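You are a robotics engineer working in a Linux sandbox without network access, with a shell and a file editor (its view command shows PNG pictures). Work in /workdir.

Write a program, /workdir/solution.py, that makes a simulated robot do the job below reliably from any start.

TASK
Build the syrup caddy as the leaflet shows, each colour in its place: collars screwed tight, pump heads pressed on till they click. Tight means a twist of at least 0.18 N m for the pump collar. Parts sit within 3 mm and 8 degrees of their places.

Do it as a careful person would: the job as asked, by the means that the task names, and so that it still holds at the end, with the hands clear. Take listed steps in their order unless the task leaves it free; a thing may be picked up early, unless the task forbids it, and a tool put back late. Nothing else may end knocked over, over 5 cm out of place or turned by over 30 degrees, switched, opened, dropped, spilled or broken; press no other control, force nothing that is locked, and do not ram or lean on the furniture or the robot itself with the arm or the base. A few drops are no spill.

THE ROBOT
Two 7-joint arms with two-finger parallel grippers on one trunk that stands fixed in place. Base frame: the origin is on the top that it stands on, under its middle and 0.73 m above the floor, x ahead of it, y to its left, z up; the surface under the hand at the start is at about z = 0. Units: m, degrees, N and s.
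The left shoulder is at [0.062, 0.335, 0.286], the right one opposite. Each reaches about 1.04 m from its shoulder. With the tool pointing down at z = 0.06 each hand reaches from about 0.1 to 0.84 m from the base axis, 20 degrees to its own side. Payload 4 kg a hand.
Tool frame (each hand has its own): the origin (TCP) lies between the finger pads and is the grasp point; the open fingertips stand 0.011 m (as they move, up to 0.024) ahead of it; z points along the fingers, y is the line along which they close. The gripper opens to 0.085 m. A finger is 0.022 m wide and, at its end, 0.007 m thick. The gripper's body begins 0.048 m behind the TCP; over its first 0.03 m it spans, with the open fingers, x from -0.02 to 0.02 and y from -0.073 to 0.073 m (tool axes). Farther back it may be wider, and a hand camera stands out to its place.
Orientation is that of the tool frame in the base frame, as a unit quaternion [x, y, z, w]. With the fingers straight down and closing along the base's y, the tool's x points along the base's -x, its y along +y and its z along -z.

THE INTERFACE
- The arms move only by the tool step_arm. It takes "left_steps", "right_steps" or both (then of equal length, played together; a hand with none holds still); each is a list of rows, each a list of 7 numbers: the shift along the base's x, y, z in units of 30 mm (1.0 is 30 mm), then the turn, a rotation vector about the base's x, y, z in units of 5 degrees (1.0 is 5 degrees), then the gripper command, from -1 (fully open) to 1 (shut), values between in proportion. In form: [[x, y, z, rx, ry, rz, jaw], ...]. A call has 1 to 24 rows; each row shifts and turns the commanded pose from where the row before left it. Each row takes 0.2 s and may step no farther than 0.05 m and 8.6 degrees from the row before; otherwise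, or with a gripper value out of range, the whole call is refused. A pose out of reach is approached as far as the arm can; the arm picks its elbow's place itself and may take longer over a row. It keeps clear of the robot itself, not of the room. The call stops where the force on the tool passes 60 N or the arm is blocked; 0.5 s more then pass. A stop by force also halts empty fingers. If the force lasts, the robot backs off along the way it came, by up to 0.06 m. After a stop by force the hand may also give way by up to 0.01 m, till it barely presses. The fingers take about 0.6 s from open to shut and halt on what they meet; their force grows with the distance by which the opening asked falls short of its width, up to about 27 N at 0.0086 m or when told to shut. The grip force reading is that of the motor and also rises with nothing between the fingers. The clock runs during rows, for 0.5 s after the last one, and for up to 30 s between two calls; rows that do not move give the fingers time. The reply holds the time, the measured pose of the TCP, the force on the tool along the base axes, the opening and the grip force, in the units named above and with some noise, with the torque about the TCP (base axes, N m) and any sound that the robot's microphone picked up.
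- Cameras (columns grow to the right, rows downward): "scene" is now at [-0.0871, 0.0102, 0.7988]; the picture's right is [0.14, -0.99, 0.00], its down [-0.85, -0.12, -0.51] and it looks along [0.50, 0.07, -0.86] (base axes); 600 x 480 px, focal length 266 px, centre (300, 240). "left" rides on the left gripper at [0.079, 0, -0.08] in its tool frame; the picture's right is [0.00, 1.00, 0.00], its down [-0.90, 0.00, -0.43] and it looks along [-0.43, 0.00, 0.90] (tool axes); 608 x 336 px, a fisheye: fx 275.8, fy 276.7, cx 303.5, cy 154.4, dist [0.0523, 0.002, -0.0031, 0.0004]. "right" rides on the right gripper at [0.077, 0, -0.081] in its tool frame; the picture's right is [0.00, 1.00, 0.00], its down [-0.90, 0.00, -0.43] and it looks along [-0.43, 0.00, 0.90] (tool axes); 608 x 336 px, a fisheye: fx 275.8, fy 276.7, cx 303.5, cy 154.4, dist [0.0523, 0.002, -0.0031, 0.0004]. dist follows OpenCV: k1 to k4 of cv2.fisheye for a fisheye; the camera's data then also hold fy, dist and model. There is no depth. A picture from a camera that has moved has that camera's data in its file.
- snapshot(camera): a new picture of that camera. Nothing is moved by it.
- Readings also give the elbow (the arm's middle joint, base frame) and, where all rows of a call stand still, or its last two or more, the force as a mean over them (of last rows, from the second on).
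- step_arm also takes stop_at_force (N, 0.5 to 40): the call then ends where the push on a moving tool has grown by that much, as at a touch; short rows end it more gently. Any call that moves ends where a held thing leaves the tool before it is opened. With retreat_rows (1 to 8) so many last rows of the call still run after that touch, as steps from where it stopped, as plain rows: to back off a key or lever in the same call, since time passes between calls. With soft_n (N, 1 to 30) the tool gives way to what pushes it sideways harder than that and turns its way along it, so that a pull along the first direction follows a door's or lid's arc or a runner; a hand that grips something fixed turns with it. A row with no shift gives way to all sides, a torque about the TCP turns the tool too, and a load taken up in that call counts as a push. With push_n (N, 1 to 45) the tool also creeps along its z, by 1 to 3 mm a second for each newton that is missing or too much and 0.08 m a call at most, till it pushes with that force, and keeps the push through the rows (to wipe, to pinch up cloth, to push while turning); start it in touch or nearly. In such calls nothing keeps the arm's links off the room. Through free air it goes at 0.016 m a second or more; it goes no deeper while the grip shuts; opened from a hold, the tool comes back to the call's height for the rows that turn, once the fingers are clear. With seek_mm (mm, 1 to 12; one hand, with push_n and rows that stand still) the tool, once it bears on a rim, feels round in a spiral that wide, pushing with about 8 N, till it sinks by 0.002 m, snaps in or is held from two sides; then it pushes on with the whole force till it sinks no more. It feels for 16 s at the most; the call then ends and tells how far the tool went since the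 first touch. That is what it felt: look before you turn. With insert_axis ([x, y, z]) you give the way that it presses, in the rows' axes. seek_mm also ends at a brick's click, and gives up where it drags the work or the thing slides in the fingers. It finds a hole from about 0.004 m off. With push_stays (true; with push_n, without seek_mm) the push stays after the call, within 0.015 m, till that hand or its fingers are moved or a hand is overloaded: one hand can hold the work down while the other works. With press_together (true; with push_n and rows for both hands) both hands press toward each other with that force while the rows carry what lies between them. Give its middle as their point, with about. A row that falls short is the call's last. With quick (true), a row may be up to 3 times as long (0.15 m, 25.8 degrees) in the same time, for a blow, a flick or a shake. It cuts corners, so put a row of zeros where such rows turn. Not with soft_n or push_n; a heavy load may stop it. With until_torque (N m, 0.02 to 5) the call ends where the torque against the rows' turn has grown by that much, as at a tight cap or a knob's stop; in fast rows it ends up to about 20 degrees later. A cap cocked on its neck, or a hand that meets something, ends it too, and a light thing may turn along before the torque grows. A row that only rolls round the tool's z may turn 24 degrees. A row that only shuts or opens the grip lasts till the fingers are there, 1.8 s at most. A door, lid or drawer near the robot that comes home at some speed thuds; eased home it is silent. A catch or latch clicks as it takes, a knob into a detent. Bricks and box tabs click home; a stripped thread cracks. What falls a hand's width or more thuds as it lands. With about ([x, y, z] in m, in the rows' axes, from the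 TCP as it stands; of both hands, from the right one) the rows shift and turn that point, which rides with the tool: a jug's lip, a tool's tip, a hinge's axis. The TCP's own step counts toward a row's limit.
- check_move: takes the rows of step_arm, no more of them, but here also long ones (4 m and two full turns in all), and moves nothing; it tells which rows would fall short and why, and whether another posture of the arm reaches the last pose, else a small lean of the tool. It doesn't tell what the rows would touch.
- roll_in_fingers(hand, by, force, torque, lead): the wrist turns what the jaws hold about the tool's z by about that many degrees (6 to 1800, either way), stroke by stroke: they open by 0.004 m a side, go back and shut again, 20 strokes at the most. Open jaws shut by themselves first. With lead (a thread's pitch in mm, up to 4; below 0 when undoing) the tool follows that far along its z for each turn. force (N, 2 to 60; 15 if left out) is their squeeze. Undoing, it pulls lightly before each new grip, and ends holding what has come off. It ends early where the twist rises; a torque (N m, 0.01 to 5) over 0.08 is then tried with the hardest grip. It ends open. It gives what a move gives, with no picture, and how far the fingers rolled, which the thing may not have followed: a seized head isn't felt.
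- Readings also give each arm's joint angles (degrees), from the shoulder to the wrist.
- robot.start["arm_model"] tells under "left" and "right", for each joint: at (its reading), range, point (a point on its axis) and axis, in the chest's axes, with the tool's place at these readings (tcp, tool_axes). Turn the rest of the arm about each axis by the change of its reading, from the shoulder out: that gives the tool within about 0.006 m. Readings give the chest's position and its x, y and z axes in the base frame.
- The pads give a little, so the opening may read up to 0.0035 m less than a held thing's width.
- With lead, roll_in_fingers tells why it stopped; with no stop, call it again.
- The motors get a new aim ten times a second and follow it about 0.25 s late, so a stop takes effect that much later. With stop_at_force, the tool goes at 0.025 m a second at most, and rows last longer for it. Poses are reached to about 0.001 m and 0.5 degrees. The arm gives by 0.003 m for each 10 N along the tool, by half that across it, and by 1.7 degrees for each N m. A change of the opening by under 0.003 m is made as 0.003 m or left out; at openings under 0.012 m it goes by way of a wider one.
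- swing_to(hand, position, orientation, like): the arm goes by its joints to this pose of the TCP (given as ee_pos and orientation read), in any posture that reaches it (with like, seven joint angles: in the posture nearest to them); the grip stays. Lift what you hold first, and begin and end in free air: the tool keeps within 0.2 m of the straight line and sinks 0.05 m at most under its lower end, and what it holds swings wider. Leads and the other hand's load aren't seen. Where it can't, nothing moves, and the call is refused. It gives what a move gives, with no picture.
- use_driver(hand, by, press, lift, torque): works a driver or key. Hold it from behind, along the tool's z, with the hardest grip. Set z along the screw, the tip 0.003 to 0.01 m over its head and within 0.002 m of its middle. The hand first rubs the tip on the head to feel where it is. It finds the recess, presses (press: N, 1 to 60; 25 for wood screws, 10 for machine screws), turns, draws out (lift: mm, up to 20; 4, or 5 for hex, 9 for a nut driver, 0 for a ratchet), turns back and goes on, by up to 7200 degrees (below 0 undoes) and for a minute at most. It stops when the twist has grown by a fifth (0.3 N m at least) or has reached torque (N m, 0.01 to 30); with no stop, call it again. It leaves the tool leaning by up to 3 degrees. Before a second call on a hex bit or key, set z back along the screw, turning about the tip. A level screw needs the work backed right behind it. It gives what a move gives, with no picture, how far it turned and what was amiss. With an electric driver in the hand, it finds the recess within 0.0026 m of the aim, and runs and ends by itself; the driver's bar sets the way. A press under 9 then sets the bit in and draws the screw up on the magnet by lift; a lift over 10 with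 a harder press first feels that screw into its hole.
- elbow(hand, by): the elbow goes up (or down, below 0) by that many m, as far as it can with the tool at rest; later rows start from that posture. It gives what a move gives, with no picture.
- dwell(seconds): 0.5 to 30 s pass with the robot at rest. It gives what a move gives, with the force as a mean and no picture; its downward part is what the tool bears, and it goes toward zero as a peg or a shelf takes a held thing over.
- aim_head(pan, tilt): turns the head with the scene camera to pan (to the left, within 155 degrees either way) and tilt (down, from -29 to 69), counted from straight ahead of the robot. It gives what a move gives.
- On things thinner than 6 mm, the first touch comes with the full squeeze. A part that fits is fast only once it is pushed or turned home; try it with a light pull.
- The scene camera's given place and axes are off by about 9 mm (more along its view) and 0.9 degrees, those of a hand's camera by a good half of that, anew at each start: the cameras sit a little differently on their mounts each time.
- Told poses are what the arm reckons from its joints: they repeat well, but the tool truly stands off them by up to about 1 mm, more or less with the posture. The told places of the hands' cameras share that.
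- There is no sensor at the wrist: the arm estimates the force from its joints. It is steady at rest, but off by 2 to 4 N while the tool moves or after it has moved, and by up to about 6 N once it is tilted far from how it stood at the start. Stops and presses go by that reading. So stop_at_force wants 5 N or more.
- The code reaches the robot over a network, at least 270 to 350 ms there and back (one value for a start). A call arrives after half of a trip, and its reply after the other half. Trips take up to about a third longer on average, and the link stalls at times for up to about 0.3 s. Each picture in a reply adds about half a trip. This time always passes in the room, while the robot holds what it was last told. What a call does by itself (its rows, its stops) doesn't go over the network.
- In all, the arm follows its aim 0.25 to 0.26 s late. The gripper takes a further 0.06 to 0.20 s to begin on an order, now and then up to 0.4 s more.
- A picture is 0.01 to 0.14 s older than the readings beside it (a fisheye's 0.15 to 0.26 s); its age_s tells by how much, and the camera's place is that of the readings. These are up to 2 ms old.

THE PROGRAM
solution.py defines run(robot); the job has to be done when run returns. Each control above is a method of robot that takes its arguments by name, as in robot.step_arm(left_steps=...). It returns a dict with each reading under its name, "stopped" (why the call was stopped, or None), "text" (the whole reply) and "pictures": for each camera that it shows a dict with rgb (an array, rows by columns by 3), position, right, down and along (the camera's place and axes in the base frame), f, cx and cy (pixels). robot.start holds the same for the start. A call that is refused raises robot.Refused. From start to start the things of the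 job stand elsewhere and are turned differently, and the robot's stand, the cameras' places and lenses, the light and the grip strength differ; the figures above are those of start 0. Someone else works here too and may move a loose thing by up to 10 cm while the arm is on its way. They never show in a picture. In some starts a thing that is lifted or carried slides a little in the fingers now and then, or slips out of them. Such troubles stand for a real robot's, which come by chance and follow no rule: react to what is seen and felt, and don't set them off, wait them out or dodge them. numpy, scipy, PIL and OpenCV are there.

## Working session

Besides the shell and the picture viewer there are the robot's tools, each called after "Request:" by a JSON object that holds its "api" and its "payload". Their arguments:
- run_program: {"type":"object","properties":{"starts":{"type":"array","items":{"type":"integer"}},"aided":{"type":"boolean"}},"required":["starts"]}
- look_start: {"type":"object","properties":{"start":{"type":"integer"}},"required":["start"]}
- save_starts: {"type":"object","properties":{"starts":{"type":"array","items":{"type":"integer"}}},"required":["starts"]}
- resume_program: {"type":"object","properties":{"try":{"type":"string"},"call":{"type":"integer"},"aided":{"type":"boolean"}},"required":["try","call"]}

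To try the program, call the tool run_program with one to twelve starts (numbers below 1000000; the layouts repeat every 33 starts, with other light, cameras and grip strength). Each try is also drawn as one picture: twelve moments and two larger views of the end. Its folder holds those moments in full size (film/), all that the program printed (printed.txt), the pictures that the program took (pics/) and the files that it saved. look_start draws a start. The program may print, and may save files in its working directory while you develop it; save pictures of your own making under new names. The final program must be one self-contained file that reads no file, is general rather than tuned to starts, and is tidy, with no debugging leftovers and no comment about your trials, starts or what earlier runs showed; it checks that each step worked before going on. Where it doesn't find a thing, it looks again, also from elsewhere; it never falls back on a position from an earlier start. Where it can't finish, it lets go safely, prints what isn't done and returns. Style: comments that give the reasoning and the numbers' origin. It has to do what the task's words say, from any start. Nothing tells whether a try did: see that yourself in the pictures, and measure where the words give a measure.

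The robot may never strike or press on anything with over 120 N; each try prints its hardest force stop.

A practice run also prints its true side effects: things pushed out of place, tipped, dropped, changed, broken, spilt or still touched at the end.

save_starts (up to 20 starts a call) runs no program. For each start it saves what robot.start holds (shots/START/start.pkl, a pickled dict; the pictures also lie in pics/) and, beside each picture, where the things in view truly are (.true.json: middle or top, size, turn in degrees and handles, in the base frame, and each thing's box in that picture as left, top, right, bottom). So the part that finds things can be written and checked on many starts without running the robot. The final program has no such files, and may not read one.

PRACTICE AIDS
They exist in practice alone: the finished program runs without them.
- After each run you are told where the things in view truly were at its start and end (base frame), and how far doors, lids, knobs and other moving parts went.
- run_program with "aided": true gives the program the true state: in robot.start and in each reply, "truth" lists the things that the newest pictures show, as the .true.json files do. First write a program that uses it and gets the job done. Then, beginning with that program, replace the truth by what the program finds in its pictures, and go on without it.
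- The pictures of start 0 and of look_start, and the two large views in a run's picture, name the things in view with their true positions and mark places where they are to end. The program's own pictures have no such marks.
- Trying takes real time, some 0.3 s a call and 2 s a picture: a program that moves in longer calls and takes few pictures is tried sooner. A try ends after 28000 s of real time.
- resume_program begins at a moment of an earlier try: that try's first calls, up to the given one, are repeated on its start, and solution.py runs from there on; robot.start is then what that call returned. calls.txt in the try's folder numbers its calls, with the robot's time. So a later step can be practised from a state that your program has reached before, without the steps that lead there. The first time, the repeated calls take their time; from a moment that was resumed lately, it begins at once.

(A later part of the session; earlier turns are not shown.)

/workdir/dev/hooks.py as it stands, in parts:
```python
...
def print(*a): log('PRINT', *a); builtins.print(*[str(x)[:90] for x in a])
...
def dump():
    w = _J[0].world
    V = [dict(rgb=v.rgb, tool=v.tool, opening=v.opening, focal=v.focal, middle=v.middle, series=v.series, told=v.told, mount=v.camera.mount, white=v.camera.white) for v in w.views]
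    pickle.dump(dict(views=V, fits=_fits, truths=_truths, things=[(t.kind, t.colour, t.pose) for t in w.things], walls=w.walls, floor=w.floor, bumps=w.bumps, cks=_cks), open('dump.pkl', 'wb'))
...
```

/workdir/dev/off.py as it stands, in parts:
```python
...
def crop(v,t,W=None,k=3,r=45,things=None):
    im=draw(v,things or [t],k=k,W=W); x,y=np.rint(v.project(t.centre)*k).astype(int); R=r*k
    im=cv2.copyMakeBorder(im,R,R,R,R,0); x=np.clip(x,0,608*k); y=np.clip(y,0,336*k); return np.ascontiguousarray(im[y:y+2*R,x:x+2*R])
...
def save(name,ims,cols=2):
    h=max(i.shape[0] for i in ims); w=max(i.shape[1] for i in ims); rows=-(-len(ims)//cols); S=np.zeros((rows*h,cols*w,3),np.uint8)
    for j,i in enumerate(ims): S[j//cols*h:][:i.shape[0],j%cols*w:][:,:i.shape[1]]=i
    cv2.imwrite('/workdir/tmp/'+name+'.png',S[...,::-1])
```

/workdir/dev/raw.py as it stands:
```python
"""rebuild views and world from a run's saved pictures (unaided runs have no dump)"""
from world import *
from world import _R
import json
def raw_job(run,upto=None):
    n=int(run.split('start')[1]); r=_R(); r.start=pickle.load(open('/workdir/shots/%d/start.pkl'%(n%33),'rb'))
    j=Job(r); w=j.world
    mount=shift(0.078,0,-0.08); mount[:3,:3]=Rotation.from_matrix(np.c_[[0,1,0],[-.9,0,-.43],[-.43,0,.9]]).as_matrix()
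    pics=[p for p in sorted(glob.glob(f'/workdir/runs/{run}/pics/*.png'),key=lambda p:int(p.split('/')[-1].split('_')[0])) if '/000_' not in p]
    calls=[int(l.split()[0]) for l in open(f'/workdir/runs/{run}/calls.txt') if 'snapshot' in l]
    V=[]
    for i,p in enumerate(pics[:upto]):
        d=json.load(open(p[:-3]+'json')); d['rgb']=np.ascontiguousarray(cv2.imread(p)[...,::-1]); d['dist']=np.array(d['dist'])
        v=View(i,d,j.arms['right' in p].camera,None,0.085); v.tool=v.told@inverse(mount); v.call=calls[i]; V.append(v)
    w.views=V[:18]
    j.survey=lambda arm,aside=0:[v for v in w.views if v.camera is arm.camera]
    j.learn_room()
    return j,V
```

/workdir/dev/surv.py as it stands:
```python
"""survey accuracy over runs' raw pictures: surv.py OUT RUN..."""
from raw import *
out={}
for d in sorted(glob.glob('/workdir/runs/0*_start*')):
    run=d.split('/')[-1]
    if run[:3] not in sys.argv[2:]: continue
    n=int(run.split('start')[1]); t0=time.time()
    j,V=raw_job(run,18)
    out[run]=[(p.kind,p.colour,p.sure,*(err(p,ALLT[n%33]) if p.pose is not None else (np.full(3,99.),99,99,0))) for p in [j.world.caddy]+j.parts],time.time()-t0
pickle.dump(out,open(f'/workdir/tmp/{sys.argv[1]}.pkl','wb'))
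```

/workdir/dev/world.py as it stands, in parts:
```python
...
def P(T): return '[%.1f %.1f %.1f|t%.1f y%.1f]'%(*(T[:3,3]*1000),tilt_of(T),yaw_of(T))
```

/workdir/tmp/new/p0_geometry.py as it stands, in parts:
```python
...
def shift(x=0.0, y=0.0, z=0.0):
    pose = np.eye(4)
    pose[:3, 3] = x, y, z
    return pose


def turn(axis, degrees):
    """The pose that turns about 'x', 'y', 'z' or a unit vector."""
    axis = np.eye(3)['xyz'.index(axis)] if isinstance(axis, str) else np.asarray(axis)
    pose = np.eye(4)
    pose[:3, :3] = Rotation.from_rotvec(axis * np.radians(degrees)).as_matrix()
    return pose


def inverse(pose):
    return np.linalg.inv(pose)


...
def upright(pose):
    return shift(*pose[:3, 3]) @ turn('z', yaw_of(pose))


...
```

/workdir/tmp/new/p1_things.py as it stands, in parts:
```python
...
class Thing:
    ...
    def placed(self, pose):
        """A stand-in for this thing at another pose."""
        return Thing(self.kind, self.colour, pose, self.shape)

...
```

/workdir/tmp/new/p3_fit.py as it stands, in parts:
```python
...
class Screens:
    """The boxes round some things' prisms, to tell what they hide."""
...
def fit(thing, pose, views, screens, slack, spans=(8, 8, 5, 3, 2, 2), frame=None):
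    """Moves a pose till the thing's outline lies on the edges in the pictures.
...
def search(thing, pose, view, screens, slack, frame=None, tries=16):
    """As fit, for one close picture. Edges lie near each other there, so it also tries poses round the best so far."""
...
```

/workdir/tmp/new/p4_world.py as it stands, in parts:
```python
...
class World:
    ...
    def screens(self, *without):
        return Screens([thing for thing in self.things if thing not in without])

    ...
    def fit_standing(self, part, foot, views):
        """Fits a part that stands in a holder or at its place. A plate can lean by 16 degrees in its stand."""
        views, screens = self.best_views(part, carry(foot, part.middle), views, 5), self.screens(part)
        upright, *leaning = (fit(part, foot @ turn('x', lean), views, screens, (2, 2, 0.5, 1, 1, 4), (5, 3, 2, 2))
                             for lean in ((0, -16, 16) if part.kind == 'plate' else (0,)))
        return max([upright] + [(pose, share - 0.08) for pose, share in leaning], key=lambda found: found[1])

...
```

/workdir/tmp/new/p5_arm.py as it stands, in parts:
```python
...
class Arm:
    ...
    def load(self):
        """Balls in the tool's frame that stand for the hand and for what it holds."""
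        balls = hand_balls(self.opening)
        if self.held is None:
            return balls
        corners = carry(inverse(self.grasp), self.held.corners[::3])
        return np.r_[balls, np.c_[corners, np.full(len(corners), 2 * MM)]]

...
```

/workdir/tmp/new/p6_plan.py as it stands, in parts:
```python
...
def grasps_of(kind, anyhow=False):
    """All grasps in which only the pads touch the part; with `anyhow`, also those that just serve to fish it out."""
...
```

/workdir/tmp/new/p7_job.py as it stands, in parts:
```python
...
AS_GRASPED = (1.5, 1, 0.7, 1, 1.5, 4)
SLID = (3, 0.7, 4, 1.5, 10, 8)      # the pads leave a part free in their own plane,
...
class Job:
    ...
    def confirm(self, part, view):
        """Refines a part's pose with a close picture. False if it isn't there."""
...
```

```bash
cd /workdir; cp tmp/new/p*.py src/; cat src/p*.py > tmp/final.py; python3 tmp/lint.py; cd dev; (nohup python3 surv.py s_new 022 027 028 > ../tmp/s_new.log 2>&1 &) ; cd ..; cat src/p3_fit.py
```

```text
unused local distance local
unused local link across
unused local link radius
unused local __init__ grow
unused local outline beside
unused local screens without
unused local read_leaflet panel
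unused local read_leaflet back
unused local read_leaflet top
unused local skyline held
unused local best_views screens
unused local best_views probes
unused local spots views
unused local spots alike
unused local guesses height
unused local find_part anyhow
unused local find_part near
unused local empty_holders others
unused local find_lying sheet
unused local travel obstacles
unused local spins pose
unused local direct steepest
unused local free_spots part
unused local cleared spot
unused local can_take without
unused local __init__ readings
unused local study_leaflet aside
unused local look_at screens
unused local measure_held pads
unused globals {'run'}
unused def __post_init__
unused def __str__
["SOCKET_Y, SLOT_Y = 16, -40      # mm from the caddy's middle; x runs to the right as seen from the slots", "SYMMETRY = {'bottle': 4, 'pump': 24, 'collar': 24, 'head': 1, 'plate': 2}   # round parts are tried every 15 degrees", "HOLDERS = {'pump': 'tube', 'plate': 'stand'}    # what these parts stand in at the start", "        # Patches of colour hardly tell a part's ends apart, but its edges do: so it is also tried end for end."]


# --------------------------------------------------------------------------------- fitting outlines

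def ramp(value, zero, one):
    return np.minimum(np.maximum((value - zero) / (one - zero), 0), 1)


def likeness(colour, rgb):
    """How well white-balanced pixels match a colour, from 0 to 1.

    Shade hardly changes the logarithms of red over green and of green over blue. Measured as (red, yellow):
    lime (-0.55, 1.0), mango (0.45, 1.2), ginger (1.1, 0.2), cloth (0.2, 0.9), boards (0.2, 0.35), top (0.2, 0.15).
    Highlights draw each of them toward (0, 0).
    """
    logs = np.log(rgb + 0.03)
    red, yellow = logs[..., 0] - logs[..., 1], logs[..., 1] - logs[..., 2]
    light = np.maximum(rgb[..., 0], rgb[..., 1])
    if colour == 'lime':
        return ramp(red, -0.08, -0.25) * ramp(yellow, 0.0, 0.2)
    if colour == 'mango':
        shaded = ramp(red - 0.12 * yellow, 0.17, 0.27) * ramp(yellow, 0.45, 0.7) * ramp(yellow - red, 0.0, 0.2)
        shining = ramp(light, 1.15, 1.35) * ramp(red, 0.15, 0.25) * ramp(yellow - 0.4 * red, 0.0, 0.08)
        return np.maximum(shaded, shining)
    if colour == 'ginger':
        return ramp(red - 0.8 * yellow, 0.17, 0.35) * ramp(red, 0.22, 0.4)
    if colour == 'cloth':
        return ramp(yellow, 0.5, 0.7) * ramp(red - 0.12 * yellow, 0.22, 0.14) * ramp(red, -0.05, 0.05)
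    if colour == 'board':
        return ramp(yellow - 0.5 * red, 0.12, 0.2) * ramp(yellow, 0.75, 0.6) * ramp(red, 0.03, 0.1)
    grey = ramp(red + yellow, 0.26, 0.12) * ramp(red - yellow, -0.4, -0.2)
    if colour == 'black':
        return ramp(light, 0.5, 0.33) * ramp(red + yellow, 0.45, 0.25) * ramp(red - yellow, -0.6, -0.3)
    if colour == 'white':
        return grey * ramp(light, 0.5, 0.62) * ramp(red + yellow, -0.2, -0.1)
    return grey


class Screens:
    """The boxes round some things' prisms, to tell what they hide."""

    def __init__(self, things, grow=0.0):
        boxes = [(thing.pose @ shift(*prism.middle), prism.half + grow) for thing in things for prism in thing.shape]
        self.poses = np.array([pose for pose, _ in boxes]).reshape(-1, 4, 4)
        self.halves = np.array([half for _, half in boxes]).reshape(-1, 3)

    def hide(self, points, eye, behind=False):
        """Whether a box lies between the eye and each point; with `behind`, anywhere on that line of sight."""
        if not len(points) or not len(self.poses):
            return np.zeros(len(points), bool)
        # Only the boxes that reach into the cone from the eye to the points need testing.
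        to_boxes, ahead = self.poses[:, :3, 3] - eye, unit(points.mean(0) - eye)
        widths = np.degrees(np.pi / 2 * norm(self.halves) / norm(to_boxes))
        near = angle_between(to_boxes, ahead) < widths + angle_between(points - eye, ahead).max()
        axes, halves = self.poses[near, :3, :3].transpose(2, 0, 1), self.halves[near].T[..., None]
        start, way = -np.sum(axes * to_boxes[near], -1, keepdims=True), axes @ (points - eye).T + 1e-12
        a, b = (-halves - start) / way, (halves - start) / way
        enter, leave = np.minimum(a, b).max(0), np.maximum(a, b).min(0)
        return ((enter < leave) & ((enter < 1) | behind) & (leave > 0)).any(0)


def outline(thing, pose, eye, spacing):
    """Points on the thing's edges as seen from the eye, `spacing` radians apart.

    Returns the points, their outward normals and whether each lies on the outer outline.
    """
    ahead = unit(carry(pose, thing.middle) - eye)
    right = unit(cross(ahead, np.eye(3)[np.argmin(np.abs(ahead))]))
    axes = np.array([right, cross(ahead, right), ahead]).T
    rims = [rim for rim, way in RIMS.get(thing.kind, ())
            if pose[:3, :3] @ way @ unit(eye - carry(pose, rim.middle)) > 0.2]
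    points, normals, hulls = [], [], []
    for prism in thing.shape + rims:
        corners = (carry(pose, prism.corners) - eye) @ axes
        flat = 1000 * corners[:, :2] / corners[:, 2:].clip(0.01)
        ring = corners[cv2.convexHull(flat.astype(np.float32), returnPoints=False)[:, 0]]
        after = np.concatenate([ring[1:], ring[:1]])
        hulls.append(unit(cross(after, ring)))
        run = np.append(0, np.cumsum(norm(unit(after) - unit(ring))))
        at = np.interp(np.arange(spacing / 2, run[-1], spacing), run, np.arange(len(run)))
        edge, part = at.astype(int), (at % 1)[:, None]
        points.append(ring[edge] * (1 - part) + after[edge] * part)
        normals.append(hulls[-1][edge])
    counts = [len(some) for some in points]
    on_rim = np.repeat(np.arange(len(points)) >= len(thing.shape), counts)
    on_label = on_rim & np.repeat([prism.half[2] > 0 for prism in thing.shape + rims], counts)
    points, normals = np.concatenate(points), np.concatenate(normals)
    beside = unit(points) + 0.005 * normals
    outer = np.all([(sides @ beside.T).max(0) > 0 for sides in hulls[:len(thing.shape)]], 0)
    points = points @ axes.T + eye
    keep = outer != on_rim
    if thing.kind == 'caddy':
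        # Walls and mouths are darker than the faces that look up, so all normals are to point from dark to light.
        owner, height = np.repeat(np.arange(len(counts)), counts), carry(inverse(pose), points)[:, 2]
        tops = np.array([prism.corners[-1, 2] for prism in thing.shape + rims])
        keep, on_label = on_rim | ((owner > 0) & (height < tops[owner] - MM)), owner == len(thing.shape)
        outer[:] = False
    if thing.kind in ('caddy', 'pump'):     # only these hide some of their own inner edges
        keep[keep & ~outer] = ~Screens([thing.placed(pose)], -0.8 * MM).hide(points[keep & ~outer], eye)
    normals[on_label] *= -1                 # the colour ends at a label just as at the outline
    return points[keep], normals[keep] @ axes.T, (outer | on_label)[keep]


def find_edges(colour, view, points, normals, outer, span):
    """Along each normal, within `span` pixels: how many pixels off the edge is, how distinct, and whether in view."""
    step = 1.0 if span > 3 else 0.5
    offsets = np.arange(-span - 3, span + 3.01, step)
    pixels = view.project(points)
    across = view.project(points + normals * (norm(points - view.eye) / view.focal[0])[:, None]) - pixels
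    rgb = view.colours(pixels[:, None] + offsets[:, None] * across[:, None])

    def at(values, by):
        return values[:, int((3 + by) / step):][:, :int(2 * span / step) + 1]

    match = likeness('grey' if colour == 'white' else colour, rgb)      # white is grey in the shade
    inside, outside = (at(match, -1.5) + at(match, -3)) / 2, (at(match, 2) + at(match, 3)) / 2
    change = at(rgb, 1) - at(rgb, -1)
    contrast = norm(change) / (norm(at(rgb, 0)) + 0.1)
    if colour in COLOURS:
        # Faces seen at a grazing angle are washed out, so an edge counts a little even without the colour inside it.
        fading = 0.2 * (span > 3) * (at(match, -1) - at(match, 1)).clip(0)
        strength = (0.3 + 0.7 * inside) * (1 - outside) * (contrast + fading)
    elif colour == 'black':
        strength = (0.8 * inside + 0.2) * contrast * (change.sum(-1) > 0)
    else:
        strength = (inside + 0.05) * np.sqrt(contrast) * (0.65 - 0.3 * outside)
    strength = np.where(outer[:, None], strength, contrast * (0.3 + 0.7 * np.maximum(inside, outside)))
    if colour == 'metal':
        strength = (0.3 + 0.7 * outside) * contrast * (change.sum(-1) > 0)
    offsets = at(offsets[None], 0)[0]
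    best = offsets[np.argmax(strength * np.exp(-0.5 * (offsets / span) ** 2), 1)]
    near = np.abs(offsets - best[:, None]) <= 1.01
    peak = (strength * near).max(1)
    weights = near * (strength - 0.6 * peak[:, None]).clip(0) + 1e-9
    seen = view.read(view.clear, pixels - 2 * across) & view.read(view.clear, pixels + 2 * across)
    return weights @ offsets / weights.sum(1), ramp(peak, 0.05, 0.22), seen > 0


def fit(thing, pose, views, screens, slack, spans=(8, 8, 5, 3, 2, 2), frame=None):
    """Moves a pose till the thing's outline lies on the edges in the pictures.

    `slack` holds how far it is likely to be off: three shifts in mm and three turns in degrees, along the
    axes of `frame` (the base's if left out). `spans` are the pixels searched to each side, round by round.
    Returns the pose and the share of the outline that was found. A thing in plain view gives 0.5 to 0.8, one
    that is half hidden or shaded about 0.3, and chance up to 0.2: the limits on shares below follow from that.
    The share is 0 if too little of the thing would be in view to tell.
    """
    axes = np.eye(3) if frame is None else frame[:3, :3]
    scale = np.r_[np.multiply(slack[:3], MM), np.radians(slack[3:])]
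    pose, so_far, share = pose.copy(), np.zeros(6), 0.0
    for span in spans:
        centre, rows, unseen = carry(pose, thing.middle), [], 0
        for view in views:
            spacing = np.clip(thing.reach / norm(centre - view.eye) / 14, 0.006, 0.02) * (2 if span > 3 else 1)
            points, normals, outer = outline(thing, pose, view.eye, spacing)
            offsets, distinct, seen = find_edges(thing.colour, view, points, normals, outer, span)
            seen &= ~screens.hide(points, view.eye) & (outer | (span <= 5) | (thing.kind == 'caddy'))
            slope = np.c_[normals @ axes, cross(points - centre, normals) @ axes] * scale
            rows.append(np.c_[slope * (view.focal[0] / norm(points - view.eye))[:, None], offsets, distinct][seen])
            unseen += np.sum(~seen)
        rows = np.concatenate(rows or [np.zeros((0, 8))])
        if len(rows) < 8:
            return pose, 0.0
        slopes, offsets, distinct = rows[:, :6], rows[:, 6], rows[:, 7]
        step = np.zeros(6)
        for noise in (span, span / 2, span / 4):
            # Neighbouring points err alike, so each counts as a fifth of a measurement.
            weights = distinct / (1 + ((offsets - slopes @ step) / noise) ** 2) ** 2 / noise ** 2 / 5
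            step = np.linalg.solve((slopes.T * weights) @ slopes + np.eye(6), (slopes.T * weights) @ offsets - so_far)
        so_far += step
        found = distinct / (1 + (offsets - slopes @ step) ** 2)
        share = found.sum() / (len(rows) + 0.15 * unseen)
        if thing.kind == 'caddy':
            # Its long edges still match after a push along them, so the short ones have to match too.
            short = (unit(slopes[:, :3] / scale[:3]) @ pose[:3, 0]) ** 2
            share = min(share, found @ short / short.sum())
        spin = Rotation.from_rotvec(axes @ (step * scale)[3:]).as_matrix()
        pose[:3, :3] = spin @ pose[:3, :3]
        pose[:3, 3] = spin @ (pose[:3, 3] - centre) + centre + axes @ (step * scale)[:3]
    return pose, share


def search(thing, pose, view, screens, slack, frame=None, tries=16):
    """As fit, for one close picture. Edges lie near each other there, so it also tries poses round the best so far."""
    axes = np.eye(3) if frame is None else frame[:3, :3]
    best = fit(thing, pose, [view], screens, slack, (12, 8, 5, 5, 3, 2), frame)
    for k, figures in enumerate(np.random.default_rng(0).normal(size=(tries, 6)) * slack):
        start, figures = (pose, figures) if k < tries / 2 else (best[0], figures / 3)
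        centre, spin = carry(start, thing.middle), axes @ figures[3:]
        start = shift(*centre + axes @ figures[:3] * MM) @ turn(unit(spin), norm(spin)) @ shift(*-centre) @ start
        spans = (12, 8, 5, 5, 3, 2) if k < tries / 2 else (5, 5, 3, 2)
        best = max(best, fit(thing, start, [view], screens, slack, spans, frame), key=lambda found: found[1])
    return best


def turned_to_spout(head, views, screens):
    """A head's pose, turned to where the pictures show its spout, which is too small for a fit to tell."""
    turns = np.arange(-180, 180, 4)
    poses = np.array([head.pose @ turn('z', by) for by in turns])
    # Five points along the spout have to show the colour, and those beside it should not.
    # One that is hidden, or in line with the head's own body, tells nothing.
    probes = carry(poses, grid(np.linspace(19, 36, 5), [-9, -3, 0, 3, 9], [17]).reshape(-1, 3) * MM)
    body = Screens([Thing('head', pose=head.pose, shape=head.shape[:3])], -MM)
    total, count = 0.06, 0.1
    for view in views:
        pixels = view.project(probes)
        hidden = screens.hide(probes.reshape(-1, 3), view.eye) | body.hide(probes.reshape(-1, 3), view.eye, True)
        shown = view.read(view.clear, pixels) * ~hidden.reshape(len(turns), -1)
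        total, count = total + shown * likeness(head.colour, view.colours(pixels)), count + shown
    match = (total / count).reshape(-1, 5, 5)
    along = np.maximum(match[..., 2], 0.7 * match[..., 1:4].max(-1))  # a highlight may leave only its edges coloured
    scores = np.sort(along)[:, :2].mean(1) - 0.4 * match[..., ::4].mean((1, 2)) - np.abs(turns) / 2000
    best = scores.argmax()
    return poses[best] if abs(turns[best]) > 4 and scores[best] > scores[turns == 0] + 0.35 else head.pose


def lettering_up(pose, views, screens):
    """A plate's pose, or the same turned over if the pictures show its lettering in the lower half."""
    strokes = np.zeros(2)
    for view in views:
        side = np.sign(pose[:3, 1] @ (view.eye - pose[:3, 3]))
        points = carry(pose, grid(np.arange(-16, 17), [2 * side], [8, 11, 14, 22, 25, 28])[:, 0] * MM)
        pixels = view.project(points)
        shown = view.read(view.clear, pixels) * ~screens.hide(points.reshape(-1, 3), view.eye).reshape(-1, 6)
        # Pale strokes make steps along a line, which a highlight doesn't. They count where both halves show.
        steps = np.abs(np.diff(view.colours(pixels)[..., 2], axis=0)) * shown[1:] * shown[1:, ::-1]
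        strokes += steps.reshape(-1, 2, 3).sum((0, 2))
    return pose @ shift(z=36 * MM) @ turn('y', 180) if strokes[0] > strokes[1] + 1 else pose


@functools.cache
def skin_of(kind):
    """160 points spread evenly over a kind's surface, and their normals, as long as the area that each stands for."""
    part = Thing(kind, pose=shift())
    cell = part.reach / 30
    points = part.middle + cell * grid(*[np.arange(-30, 31)] * 3).reshape(-1, 3)
    points = points[np.abs(part.distance(points)) < cell / 2]
    chosen, gaps = [], np.full(len(points), np.inf)
    while len(chosen) < 160:
        chosen.append(points[gaps.argmax()])
        gaps = np.minimum(gaps, norm(points - chosen[-1]))
    chosen = np.array(chosen)
    normals = unit(part.distance(chosen[:, None] + cell * np.eye(3))
                   - part.distance(chosen[:, None] - cell * np.eye(3)))
    return chosen, normals * len(points) * cell ** 2 / len(chosen)


class Patches:
    """The patches of a part's colour that some views show round a spot. They rate many poses at once, edges aside."""

    def __init__(self, part, spot, views, screens, alike):
        self.part, self.cell, self.sheets = part, part.reach / 20, []
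        for view in views:
            frame = shift(*view.eye) @ inverse(resting(spot - view.eye))
            across = np.arange(-44, 45) * self.cell
            points = carry(frame, grid(across, across, [norm(spot - view.eye)]).reshape(-1, 3))
            pixels = view.project(points)
            match, clear = view.read(view.mask(part.colour), pixels) / 255, view.read(view.clear, pixels)
            # The colour tells nothing where a known thing has it too, and its lack little where the part may be hidden.
            pro = clear * match * ~alike.hide(points, view.eye, True)
            contra = clear * (1 - match) * (1 - 0.8 * screens.hide(points, view.eye))
            self.sheets.append((inverse(frame), norm(spot - view.eye), np.stack([pro, contra], 1).reshape(89, 89, 2)))

    def overlap(self, poses, blur=0.5):
        """For each pose, the area that its silhouettes and the patches have in common, over that of both together."""
        points, normals = skin_of(self.part.kind)
        common, both = np.zeros(len(poses)), 1e-9
        for frame, distance, sheet in self.sheets:
            seen = frame @ poses
            local = carry(seen, points)
            cells = np.rint(local[..., :2] * (distance / self.cell / local[..., 2:]) + 44).astype(int).clip(0, 88)
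            areas = np.maximum(-np.sum((normals @ seen[:, :3, :3].swapaxes(1, 2)) * local, -1) / distance, 0)
            blurred = cv2.GaussianBlur(sheet, (0, 0), blur)
            pro, contra = np.einsum('ijk,ij->ki', blurred[cells[..., 0], cells[..., 1]], areas)
            common, both = common + pro, both + contra + sheet[..., 0].sum() * self.cell ** 2
        return common / both

    def likeliest(self, spot, floor):
        """The poses that overlap best, the best first: random ones are bred in ever smaller steps."""
        part, random = self.part, np.random.default_rng(0)
        poses = np.tile(shift(*spot), (1, 1, 1))
        for number, size in enumerate((1, 0.4, 0.3, 0.25, 0.2, 0.15, 0.12, 0.09, 0.06, 0.04, 0.03)):
            brood = np.repeat(poses[:, None], 20 if number else 2400, 1)
            steps = size * random.normal(size=(*brood.shape[:2], 6)) * (np.arange(brood.shape[1]) > 0)[:, None]
            brood[..., :3, 3] += 0.4 * part.reach * steps[..., :3]
            turns = Rotation.from_rotvec((1 if number else 2) * steps[..., 3:].reshape(-1, 3)).as_matrix()
            brood[..., :3, :3] = turns.reshape(*steps.shape[:2], 3, 3) @ brood[..., :3, :3]
            feet = brood.reshape(-1, 4, 4) @ shift(*-part.middle)
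            sunk = (floor - carry(feet, skin_of(part.kind)[0][:30])[..., 2].min(1)).clip(0)
            scores = (self.overlap(feet, 0.5 + 6 * min(size, 0.5)) - 30 * sunk).reshape(brood.shape[:2])
            if number:
                brood, scores = brood[np.arange(len(brood)), scores.argmax(1)], scores.max(1)
            poses = brood.reshape(-1, 4, 4)[np.argsort(-scores.ravel())[:48 - 4 * number]]
        return poses @ shift(*-part.middle)
```

```bash
cd /workdir; sed -n 375,435p runs/028_start188/calls.txt | cut -c1-200; ls dev/x*.py; cat dev/x5.py; cat dev/world.py | head -60
```

```text
375 1239.9 s step_arm
376 1241.6 s step_arm
377 1242.0 s snapshot
378 1244.0 s step_arm
379 1245.1 s step_arm
380 1246.2 s step_arm
381 1249.0 s step_arm
382 1250.3 s step_arm
383 1252.1 s step_arm
384 1252.5 s snapshot
385 1254.3 s step_arm
386 1256.2 s step_arm
387 1261.2 s swing_to
388 1261.6 s snapshot
389 1267.8 s step_arm
390 1268.1 s snapshot
391 1269.8 s step_arm
392 1273.3 s step_arm
393 1275.3 s step_arm
394 1278.2 s step_arm
395 1278.5 s snapshot
396 1284.5 s swing_to
397 1291.2 s step_arm
398 1292.8 s step_arm
399 1293.2 s snapshot
400 1295.2 s step_arm
401 1296.3 s step_arm
402 1298.0 s step_arm
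403 1315.1 s step_arm
404 1316.5 s step_arm
405 1318.0 s step_arm
406 1318.4 s snapshot
407 1320.5 s step_arm
408 1322.2 s step_arm
409 1323.7 s step_arm
410 1341.0 s step_arm
411 1342.1 s step_arm
412 1344.0 s step_arm
413 1344.4 s snapshot
414 1354.3 s step_arm
415 1355.9 s step_arm
416 1356.3 s snapshot
417 1358.3 s step_arm
418 1359.5 s step_arm
419 1360.6 s step_arm
420 1362.2 s step_arm
421 1363.8 s step_arm
422 1374.3 s step_arm
423 1375.7 s step_arm
424 1377.3 s step_arm
425 1377.8 s snapshot
426 1379.8 s step_arm
427 1381.0 s step_arm
428 1382.6 s step_arm
429 1384.2 s step_arm
430 1397.3 s step_arm
431 1399.3 s step_arm
432 1407.4 s swing_to
433 1410.7 s swing_to
434 1411.1 s snapshot
435 1414.5 s swing_to
dev/x1.py
dev/x2.py
dev/x3.py
dev/x4.py
dev/x5.py
from raw import *
r=type('R',(),{})(); r.start=pickle.load(open('/workdir/shots/%d/start.pkl'%(188%33),'rb')); a=Job(r).arms[1]
J=np.radians(np.linspace([-4.5, 41.3, 1.1, 62.9, -16.5, 75.1, -90.7],[27.2, 18.5, 0.0, 108.3, 36.6, 38.0, 106.4],7))[1:]
s="def run(robot):\n"
for q,T in zip(J,a.chain.forward(J)[0]):
    s+=f"    r = robot.swing_to(hand='right', position={T[:3,3].round(4).tolist()}, orientation={Rotation.from_matrix(T[:3,:3]).as_quat().round(4).tolist()}, like={np.degrees(q).round(1).tolist()})\n    print(r['time'], r['right_ee_pos'], r['right_contact_force'], r['stopped'])\n    robot.snapshot(camera='scene')\n"
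open('/workdir/solution.py','w').write(s)
"""rebuild the world of a run's survey offline"""
from off import *
import contextlib
class _R:
    class Refused(Exception): pass
def job_of(run,learn=True):
    D=load(run); n=int(run.split('start')[1]); r=_R(); r.start=pickle.load(open('/workdir/shots/%d/start.pkl'%(n%33),'rb'))
    j=Job(r); w=j.world; w.views=D['V'][:18]; D['T']={x['name']+str(i):x for i,x in enumerate(ALLT[n%33])} if n%33 in ALLT else None
    if learn:
        f=f'/workdir/tmp/sp_{run}.pkl'
        if os.path.exists(f): sp=pickle.load(open(f,'rb'))
        else:
            sp=[]
            for vs in (w.views[:9],w.views[9:18]):
                keep=vs[0].camera.mount; vs[0].camera.mount=Camera().mount; sp.append(calibrate(vs))
            sp=(np.concatenate(sp),[w.views[0].camera.mount,w.views[9].camera.mount]); pickle.dump(sp,open(f,'wb'))
        w.views[0].camera.mount,w.views[9].camera.mount=sp[1]
        j.survey=lambda arm:arm.name; j.find_missing=lambda:None
        old=M.calibrate; M.calibrate=lambda name:sp[0] if name=='left' else np.zeros((0,3))
        try: j.learn_room()
        finally: M.calibrate=old
    return j,D
def job_at(run,k,upto=None):
    """the job as it stood at checkpoint k, with the views up to `upto`"""
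    D=load(run); n=int(run.split('start')[1]); r=_R(); r.start=pickle.load(open('/workdir/shots/%d/start.pkl'%(n%33),'rb'))
    j=Job(r); c=D['cks'][k]; w=j.world; w.things[:]=[]; parts={}
    for kind,colour,pose,shape,seat,built,fast,sure,since,i in c['things']:
        if shape:
            prisms=[Prism.__new__(Prism) for _ in shape]
            for p,d in zip(prisms,shape): p.__dict__=d
        t=Thing(kind,colour,pose,prisms if shape else None,seat,built,fast,sure,since); w.things.append(t)
        if i>=0: parts[i]=t
        if kind in('caddy','leaflet'): setattr(w,kind,t)
    j.parts=[parts[i] for i in sorted(parts)]; w.walls,w.order,w.floor,w.bumps=c['walls'],c['order'],D['floor'],D['bumps']
    j.arms[0].readings.update(c['readings']); w.views=D['V'][:upto or c['n']]
    return j,D
def part(j,kind,colour=None): return next(p for p in j.parts if p.kind==kind and not p.built and colour in(None,p.colour))
def P(T): return '[%.1f %.1f %.1f|t%.1f y%.1f]'%(*(T[:3,3]*1000),tilt_of(T),yaw_of(T))
```

```bash
cd /workdir/dev; cat > x6.py <<'E'
from raw import *
j,V=raw_job('028_start188')
p=[q for q in j.parts if q.kind=='plate' and q.colour=='mango'][0]
print(P(p.pose), err(p,ALLT[188%33]))
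at={v.call:v for v in V}
v=at[390]; 
print(j.confirm(p,v),P(p.pose))
tool=at[395].tool
print(P(at[390].tool),P(tool))
pickle.dump((p.pose,[(c,at[c]) for c in (390,395,399,406,413,416,425)]),open('/workdir/tmp/b188.pkl','wb'))
E
time python3 x6.py
```

```text
[482.8 -338.8 8.9|t0.3 y99.3] (array([ 0.75181807,  1.17381025, -0.09369481]), np.float64(6.298063923282143), np.float64(0.27421161228871205), 0)
True [478.2 -340.8 8.9|t0.3 y93.5]
[509.5 -331.8 95.7|t155.0 y14.8] [485.6 -339.8 241.8|t155.1 y15.3]
real	1m51.455s
user	1m7.983s
sys	0m2.893s
```

```bash
cd /workdir/dev; grep -n "def crop" -A14 *.py | head -40; grep -n "def err" -A14 *.py | head -30; grep -n "def fit_standing" -A22 ../src/p4_world.py; sed -n 225,330p ../src/p4_world.py
```

```text
off.py:34:def crop(v,t,W=None,k=3,r=45,things=None):
off.py-35-    im=draw(v,things or [t],k=k,W=W); x,y=np.rint(v.project(t.centre)*k).astype(int); R=r*k
off.py-36-    im=cv2.copyMakeBorder(im,R,R,R,R,0); x=np.clip(x,0,608*k); y=np.clip(y,0,336*k); return np.ascontiguousarray(im[y:y+2*R,x:x+2*R])
off.py-37-NAMES={'bottle':'bottle','pump':'syrup pump','collar':'collar','head':'pump head','plate':'name plate','caddy':'caddy'}
off.py-38-def tcentre(t): return carry(t.pose,np.array([.013,0,.0115])) if t.kind=='head' else t.centre
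off.py-39-def err(t,L):
off.py-40-    c=[x for x in L if NAMES[t.kind] in x['name'] and (t.kind not in('bottle','plate') or t.colour in x['name'])]
off.py-41-    x=min(c,key=lambda x:norm(tcentre(t)-x['centre'])); e=(tcentre(t)-x['centre'])*1000
off.py-42-    dy=0
off.py-43-    if x['tilt']<3 and t.kind in('bottle','head','plate','caddy'):
off.py-44-        per={'bottle':90,'plate':180}.get(t.kind,360); dy=(yaw_of(t.pose)-x['yaw']+(90 if t.kind=='head' else 0)+per/2)%per-per/2
off.py-45-    return e,dy,tilt_of(t.pose),x['tilt']
off.py-46-def load(run):
off.py-47-    D=pickle.load(open(f'/workdir/runs/{run}/dump.pkl','rb')); V=[]; cams={}
off.py-48-    for i,d in enumerate(D['views']):
off.py:39:def err(t,L):
off.py-40-    c=[x for x in L if NAMES[t.kind] in x['name'] and (t.kind not in('bottle','plate') or t.colour in x['name'])]
off.py-41-    x=min(c,key=lambda x:norm(tcentre(t)-x['centre'])); e=(tcentre(t)-x['centre'])*1000
off.py-42-    dy=0
off.py-43-    if x['tilt']<3 and t.kind in('bottle','head','plate','caddy'):
off.py-44-        per={'bottle':90,'plate':180}.get(t.kind,360); dy=(yaw_of(t.pose)-x['yaw']+(90 if t.kind=='head' else 0)+per/2)%per-per/2
off.py-45-    return e,dy,tilt_of(t.pose),x['tilt']
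off.py-46-def load(run):
off.py-47-    D=pickle.load(open(f'/workdir/runs/{run}/dump.pkl','rb')); V=[]; cams={}
off.py-48-    for i,d in enumerate(D['views']):
off.py-49-        v=View.__new__(View); v.number=i; v.tool=d['tool']; v.opening=d['opening']; v.rgb=d['rgb']; v.focal=d['focal']; v.middle=d['middle']; v.series=d['series']; v.told=d['told']
off.py-50-        v.camera=cams.setdefault(d['mount'].tobytes(),Camera(d['mount'],d['white'])); v._clear=None; v._masks={}; V.append(v)
off.py-51-    D['V']=V; return D
off.py-52-def showfits(D,nums,k=2,box=None,kinds=None):
off.py-53-    ims=[]
359:    def fit_standing(self, part, foot, views):
360-        """Fits a part that stands in a holder or at its place. A plate can lean by 16 degrees in its stand."""
361-        views, screens = self.best_views(part, carry(foot, part.middle), views, 5), self.screens(part)
362-        upright, *leaning = (fit(part, foot @ turn('x', lean), views, screens, (2, 2, 0.5, 1, 1, 4), (5, 3, 2, 2))
363-                             for lean in ((0, -16, 16) if part.kind == 'plate' else (0,)))
364-        return max([upright] + [(pose, share - 0.08) for pose, share in leaning], key=lambda found: found[1])
365-
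366-    def find_in_tube(self, pump, views):
367-        """A pump stands in a grey tube, unless it has fallen."""
368-        both = Thing('pump', 'grey', shape=SHAPES['tube'] + pump.shape[3:])
369-        spots = self.spots(both, views, (0.03, 0.06, 0.09, 0.12), 0.03)[:3]
370-        return max((self.best_fit(both, [shift(*spot[:2], self.floor_at(spot))], views, FLAT) for spot in spots),
371-                   key=lambda found: found[1], default=(None, 0.0))
372-
373-    def find_lying(self, pump, views):
374-        """Much is as pale as a fallen pump, but little else is a narrow ridge of light in its shape."""
375-        def ridges(view, pixels):
376-            logs = cv2.GaussianBlur(np.log(view.rgb[..., 2] + np.float32(20)), (0, 0), 1.2)
377-            ridge = cv2.morphologyEx(logs, cv2.MORPH_TOPHAT, np.ones((35, 35)))     # the flange is up to 35 pixels wide
378-            return view.read(ridge.clip(0, 0.4), pixels) * matching('grey')(view, pixels)
379-
380-        points = grid(XS, YS, [9 * MM])[:, :, 0] + self.floor[..., None] * UP
381-        sheet = mosaic(views, points, ridges, Screens(self.things, 3 * MM))
        pose, share = max((fit(thing, pose, views, screens, slack) for pose in guesses), key=lambda found: found[1])
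        return lettering_up(pose, views, screens) if thing.kind == 'plate' else pose, share

    def spots(self, part, views, heights, size):
        """Places where the views agree on a patch of the part's colour and this size that no known thing explains."""
        colour, alike = part.colour, self.alike(part)
        share = np.mean([mosaic(views, grid(XS, YS, [z])[:, :, 0], matching(colour), alike, True) for z in heights], 0)
        score = ndimage.gaussian_filter(share, size / CELL / 4) - ndimage.gaussian_filter(share, size / CELL)
        peaks = np.argwhere((score == ndimage.maximum_filter(score, 7)) & (score > 0.03))
        peaks = peaks[np.argsort(-score[tuple(peaks.T)])]
        places = np.c_[XS[peaks[:, 0]], YS[peaks[:, 1]], np.full(len(peaks), np.mean(heights))]
        free = (places[:, 0] < self.walls[0]) & (places[:, 1] < self.walls[1]) & (places[:, 1] > RIGHT_END + 0.12)
        for thing in self.things:
            if thing.kind not in ('caddy', 'stand'):
                confusable = thing.colour in (colour, '') and colour not in COLOURS
                free &= thing.distance(places) > 10 * MM * confusable
        return places[free]

    def guesses(self, part, spot, views, ways):
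        """The poses near the spot that the part's colour fills best without spilling over; `ways` are as in RESTS."""
        cell = part.reach / 10
        corner = np.r_[spot[:2] - 18 * cell, 0]
        block = mosaic(self.best_views(part, spot, views, 7), corner + cell * grid(*[np.arange(37)] * 3),
                       matching(part.colour)) ** 2
        probes = grid(*[np.arange(-12, 13) * cell] * 3).reshape(-1, 3) + part.middle
        depth = np.min([prism.distance(probes) for prism in part.shape], 0)
        inside, shell = (some[::len(some) // 60 + 1]
                         for some in (probes[depth < 0.2 * cell], probes[np.abs(depth - 3 * cell) < cell / 2]))
        nudges = grid(np.arange(-6, 7), np.arange(-6, 7), [0]).reshape(-1, 1, 1, 3)
        found = []
        for up, period in ways:
            rest = resting(up) @ shift(*-part.middle)
            height = max(self.levels(spot[None])) - carry(rest, part.corners)[:, 2].min()
            poses = np.array([shift(*spot[:2], height) @ turn('z', yaw) @ rest for yaw in range(0, period, 12)])
            filled = []
            for points in (inside, shell):
                index = (np.rint((carry(poses, points) - corner) / cell).astype(int) + nudges).clip(0, 36)
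                filled.append(np.mean(block[index[..., 0], index[..., 1], index[..., 2]], -1))
            score = filled[0] - 0.5 * filled[1]
            best = score.max(0)
            peaks = np.flatnonzero(best == ndimage.maximum_filter1d(best, 5, mode='wrap'))
            for yaw in peaks[np.argsort(-best[peaks])][:3]:
                found.append((best[yaw], moved(poses[yaw], nudges[score[:, yaw].argmax(), 0, 0] * cell)))
        found.sort(key=lambda guess: -guess[0])
        return [pose for score, pose in found[:7] if score > max(0.03, 0.45 * found[0][0])]

    def fit_at(self, part, spot, views):
        """The part's pose near a spot, and the share of its outline that was found."""
        guesses = self.guesses(part, spot, views, RESTS[part.kind] + [(UP, 180)] * (part.kind == 'plate'))
        pose, share = self.best_fit(part, guesses, views, FLAT)
        if pose is None:
            return pose, share
        if part.kind == 'plate' and share > 0.3:    # so thin a thing is guessed roughly, and takes a second round
            return max((pose, share), self.best_fit(part, [pose], views, FLAT), key=lambda found: found[1])
        starts = [pose] + guesses[:1]
        # On a board's edge a part leans away from the board.
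        centre, ring = carry(pose, part.middle), Prism(0, 0, 2).corners / MM
        uphill = self.floor_at(centre + 0.8 * part.reach * ring) @ ring
        if norm(uphill) > BOARD:
            lean = turn(unit(cross(uphill, UP)), np.degrees(BOARD / part.reach))
            middle = shift(*centre[:2], part.middle[2] + BOARD / 2)
            starts.append(middle @ lean @ turn('z', yaw_of(pose)) @ shift(*-part.middle))
        return self.steadiest(part, self.best_fit(part, starts, views, FREE), views, (pose, share))

    def patches(self, part, spot, views):
        return Patches(part, spot, self.best_views(part, spot, views, 6), self.screens(part), self.alike(part))

    def fit_anyhow(self, part, spot, views):
        """As fit_at, for a part that may have come to rest on other things, any way up."""
        guesses = self.patches(part, spot, views).likeliest(spot, max(self.levels(spot[None])))
        pose, _ = self.best_fit(part, list(guesses), views, FREE)
        # Patches of colour hardly tell a part's ends apart, but its edges do: so it is also tried end for end.
        bulk = shift(*max(part.shape, key=lambda prism: prism.half.prod()).middle)
        pose, share = self.best_fit(part, [pose, pose @ bulk @ turn('x', 180) @ inverse(bulk)], views, FREE)
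        return pose, share - 0.1        # so much freedom finds some edges nearly anywhere

    def doubted(self, part, pose, share, views):
        """A fit's share, less what chance may have added to it."""
        if pose is None:
            return pose, share
        centre = carry(pose, part.middle)
        overlap = self.patches(part, centre, views).overlap(pose[None])[0]
        on_cloth = self.floor_at(centre + Prism(0, 0, 60).corners, self.bumps).max() > BOARD
        # Any two pale edges look a little like a lying pump, and the cloth's folds like something of mango colour.
        share -= 0.18 * (part.kind == 'pump' and tilt_of(pose) > 45) + 0.25 * (part.colour == 'mango' and on_cloth)
        return pose, share * (ramp(overlap, 0.05, 0.2) if part.colour in COLOURS else 1)

    def refit(self, part, views):
        """Fits the part again from where it is thought to be."""
        return self.steadiest(part, self.best_fit(part, [part.pose], views, FREE), views)

    def steadiest(self, part, leaning, views, flat=(None, 0.0)):
        """Chooses between a free fit and resting flat; each is a pose with its share.

        A free fit gains up to 0.1 even on a part that rests flat. So a smaller gain counts only for a clear
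        lean at a place where something can prop the part up: a board's edge, the cloth or another thing.
        """
        pose, share = leaning
        corners = carry(pose, part.corners)
        level = settled(part, pose, self.levels(corners))
        flat = max(flat, self.best_fit(part, [level], views, FLAT), key=lambda found: found[1])
        propped = np.ptp(np.r_[self.floor_at(corners), self.floor_at(corners, self.bumps)]) > 0 \
            or any(thing.distance(corners).min() < 6 * MM for thing in self.things if thing is not part)
        clear = propped and apart(level, pose)[1] > 4 and not in_holder(part, pose)
        return leaning if share > flat[1] + (0.04 if clear else 0.15) else flat
```

```bash
cd /workdir/dev; cat > x6.py <<'E'
from raw import *
j,V=raw_job('028_start188')
p=[q for q in j.parts if q.kind=='plate' and q.colour=='mango'][0]
at={v.call:v for v in V}
tr=[x for x in ALLT[188%33] if 'mango' in x['name'] and 'plate' in x['name']][0]; print(tr)
T=shift(*tr['centre'])@turn('z',tr['yaw'])@shift(*-p.middle)
print('true',P(T))
w=j.world; sc=w.screens(p)
pose,s=w.fit_standing(p,upright(p.pose),w.views); print('standing',P(pose),s)
ims=[]
for c in (388,390):
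  v=at[c]; print('view',c,P(v.tool))
  for st in [pose@turn('z',b) for b in (0,-9,9)]+[T]:
    q,s=fit(p,st,[v],sc,(3, 3, 0.3, 0.5, 0.5, 4), (5, 3, 2, 2)); print(P(st),'->',P(q),round(s,2))
    ims.append(crop(v,p.placed(q),k=3,r=60))
  ims.append(crop(v,p.placed(T),k=3,r=60))
save('z',ims,5)
pickle.dump((j.world.views,[(c,at[c]) for c in (388,390,395,399,406,413,416,425)],T),open('/workdir/tmp/b188.pkl','wb'))
E
time python3 x6.py
```

```text
{'name': 'mango name plate', 'centre': [0.482, -0.34, 0.027], 'size': [0.046, 0.004, 0.036], 'yaw': -87.0, 'tilt': 0, 'foot_top_z': [0.009, 0.045], 'box': [361, 57, 408, 68]}
true [482.0 -340.0 9.0|t0.0 y-87.0]
standing [481.7 -339.5 8.9|t0.3 y95.9] 0.6227154471894414
view 388 [509.4 -331.6 223.2|t155.0 y14.9]
[481.7 -339.5 8.9|t0.3 y95.9] -> [481.5 -339.3 8.9|t0.3 y97.8] 0.55
[481.7 -339.5 8.9|t0.3 y86.9] -> [481.1 -339.9 8.9|t0.3 y87.3] 0.57
[481.7 -339.5 8.9|t0.3 y104.9] -> [481.3 -339.9 8.9|t0.2 y102.5] 0.5
[482.0 -340.0 9.0|t0.0 y-87.0] -> [482.5 -339.4 9.0|t0.0 y-86.7] 0.74
view 390 [509.5 -331.8 95.7|t155.0 y14.8]
[481.7 -339.5 8.9|t0.3 y95.9] -> [478.2 -340.8 8.9|t0.3 y93.5] 0.82
[481.7 -339.5 8.9|t0.3 y86.9] -> [479.6 -340.8 8.9|t0.3 y87.7] 0.58
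[481.7 -339.5 8.9|t0.3 y104.9] -> [480.4 -340.8 8.9|t0.2 y103.7] 0.46
[482.0 -340.0 9.0|t0.0 y-87.0] -> [478.2 -340.9 9.0|t0.0 y-86.8] 0.83
real	1m45.085s
user	1m4.751s
sys	0m2.460s
```

View /workdir/tmp/z.png

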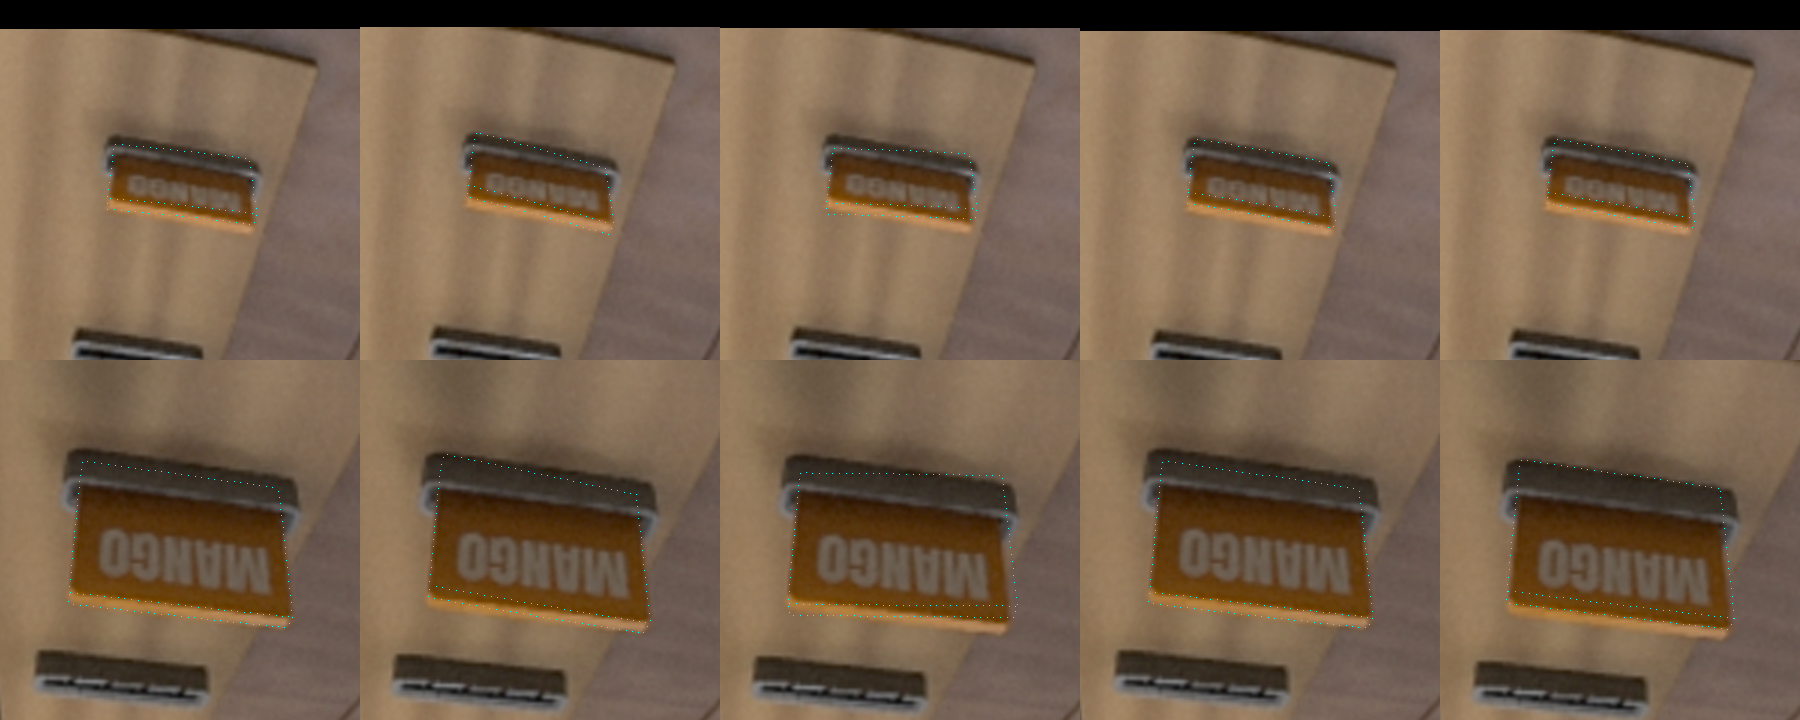

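```bash
cd /workdir/dev; cat > x7.py <<'E'
from raw import *
views,L,T=pickle.load(open('/workdir/tmp/b188.pkl','rb')); at=dict(L)
p=Thing('plate','mango'); bare=Screens([])
g=[g for g in grasps_of('plate') if g.style[0]==0 and g.style[1] in (25,335)]
ims=[]
for c in (395,399,406,413,416,425):
    v=at[c]
    cand=[v.tool@inverse(x.pose) for x in g]; st=min(cand,key=tilt_of); v.opening=0.046; v._clear=None
    print(c,'start',P(st))
    q,s=fit(p,st,[v],bare,AS_GRASPED,(8,5,3,2,2),v.tool); print('  as grasped',P(q),round(s,2)); ims.append(crop(v,p.placed(q),k=2,r=90))
    q,s=search(p,st,v,bare,SLID,v.tool); print('  slid',P(q),round(s,2)); ims.append(crop(v,p.placed(q),k=2,r=90))
    R=[]
    for b in (-16,-8,8,16):
        q,s=fit(p,st@turn('z',b),[v],bare,AS_GRASPED,(8,5,3,2,2),v.tool); print('  skew',b,P(q),round(s,2)); R.append((s,q))
    ims.append(crop(v,p.placed(max(R,key=lambda x:x[0])[1]),k=2,r=90))
save('z',ims,6)
E
time python3 x7.py
```

```text
395 start [480.0 -341.3 203.2|t0.1 y105.3]
  as grasped [480.9 -341.3 202.4|t1.2 y103.0] 0.43
  slid [477.8 -342.7 200.1|t2.2 y99.2] 0.72
  skew -16 [480.6 -341.1 202.3|t1.8 y92.1] 0.6
  skew -8 [480.6 -341.3 202.2|t1.3 y96.6] 0.61
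  skew 8 [480.4 -341.5 202.8|t0.9 y111.7] 0.31
  skew 16 [480.3 -340.9 203.0|t0.3 y120.3] 0.26
399 start [341.3 -2.1 43.9|t0.8 y-89.3]
  as grasped [340.8 -2.0 43.4|t0.5 y-90.7] 0.38
  slid [343.0 -1.1 41.4|t0.5 y-98.8] 0.77
  skew -16 [340.5 -1.8 43.4|t0.5 y-105.5] 0.42
  skew -8 [340.7 -1.5 43.0|t1.2 y-98.9] 0.56
  skew 8 [341.2 -2.1 43.7|t0.3 y-82.4] 0.33
  skew 16 [341.3 -2.3 43.9|t0.5 y-74.2] 0.29
406 start [340.7 -2.4 43.1|t2.7 y-85.3]
  as grasped [340.3 -2.5 42.9|t2.0 y-86.7] 0.38
  slid [339.4 -1.1 41.4|t4.6 y-96.0] 0.77
  skew -16 [339.0 -2.1 42.5|t3.6 y-99.6] 0.61
  skew -8 [339.2 -2.4 42.4|t2.1 y-94.5] 0.61
  skew 8 [340.6 -2.1 43.0|t2.2 y-78.2] 0.28
  skew 16 [340.7 -2.9 43.0|t2.7 y-69.3] 0.33
413 start [341.3 -4.3 203.3|t3.4 y-85.6]
  as grasped [341.0 -4.2 203.0|t2.3 y-88.1] 0.36
  slid [344.4 -3.2 198.7|t6.4 y-94.5] 0.7
  skew -16 [340.3 -4.0 202.8|t3.6 y-100.8] 0.39
  skew -8 [340.4 -4.3 202.9|t3.1 y-93.9] 0.45
  skew 8 [340.9 -4.0 202.9|t2.4 y-79.6] 0.29
  skew 16 [341.4 -4.4 203.3|t3.0 y-70.4] 0.25
416 start [342.2 -1.8 43.9|t4.0 y-83.3]
  as grasped [342.1 -2.0 43.7|t3.2 y-84.9] 0.45
  slid [341.9 -1.2 41.6|t5.1 y-94.2] 0.8
  skew -16 [340.5 -1.8 43.2|t4.6 y-97.8] 0.69
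  skew -8 [340.9 -1.8 43.1|t3.0 y-92.8] 0.68
  skew 8 [342.0 -1.7 43.6|t3.4 y-76.7] 0.32
  skew 16 [342.2 -2.6 43.9|t4.6 y-66.4] 0.29
425 start [340.8 -1.0 43.3|t4.8 y-83.2]
  as grasped [340.3 -0.5 42.8|t4.1 y-84.6] 0.38
  slid [343.5 -0.1 40.9|t2.9 y-95.5] 0.81
  skew -16 [340.9 -0.8 42.7|t5.6 y-98.5] 0.75
  skew -8 [340.7 -0.2 42.6|t4.0 y-94.1] 0.71
  skew 8 [340.5 -0.5 43.0|t4.0 y-76.7] 0.34
  skew 16 [340.8 -0.7 43.2|t4.2 y-68.3] 0.26
real	0m6.239s
user	0m4.402s
sys	0m0.198s
```

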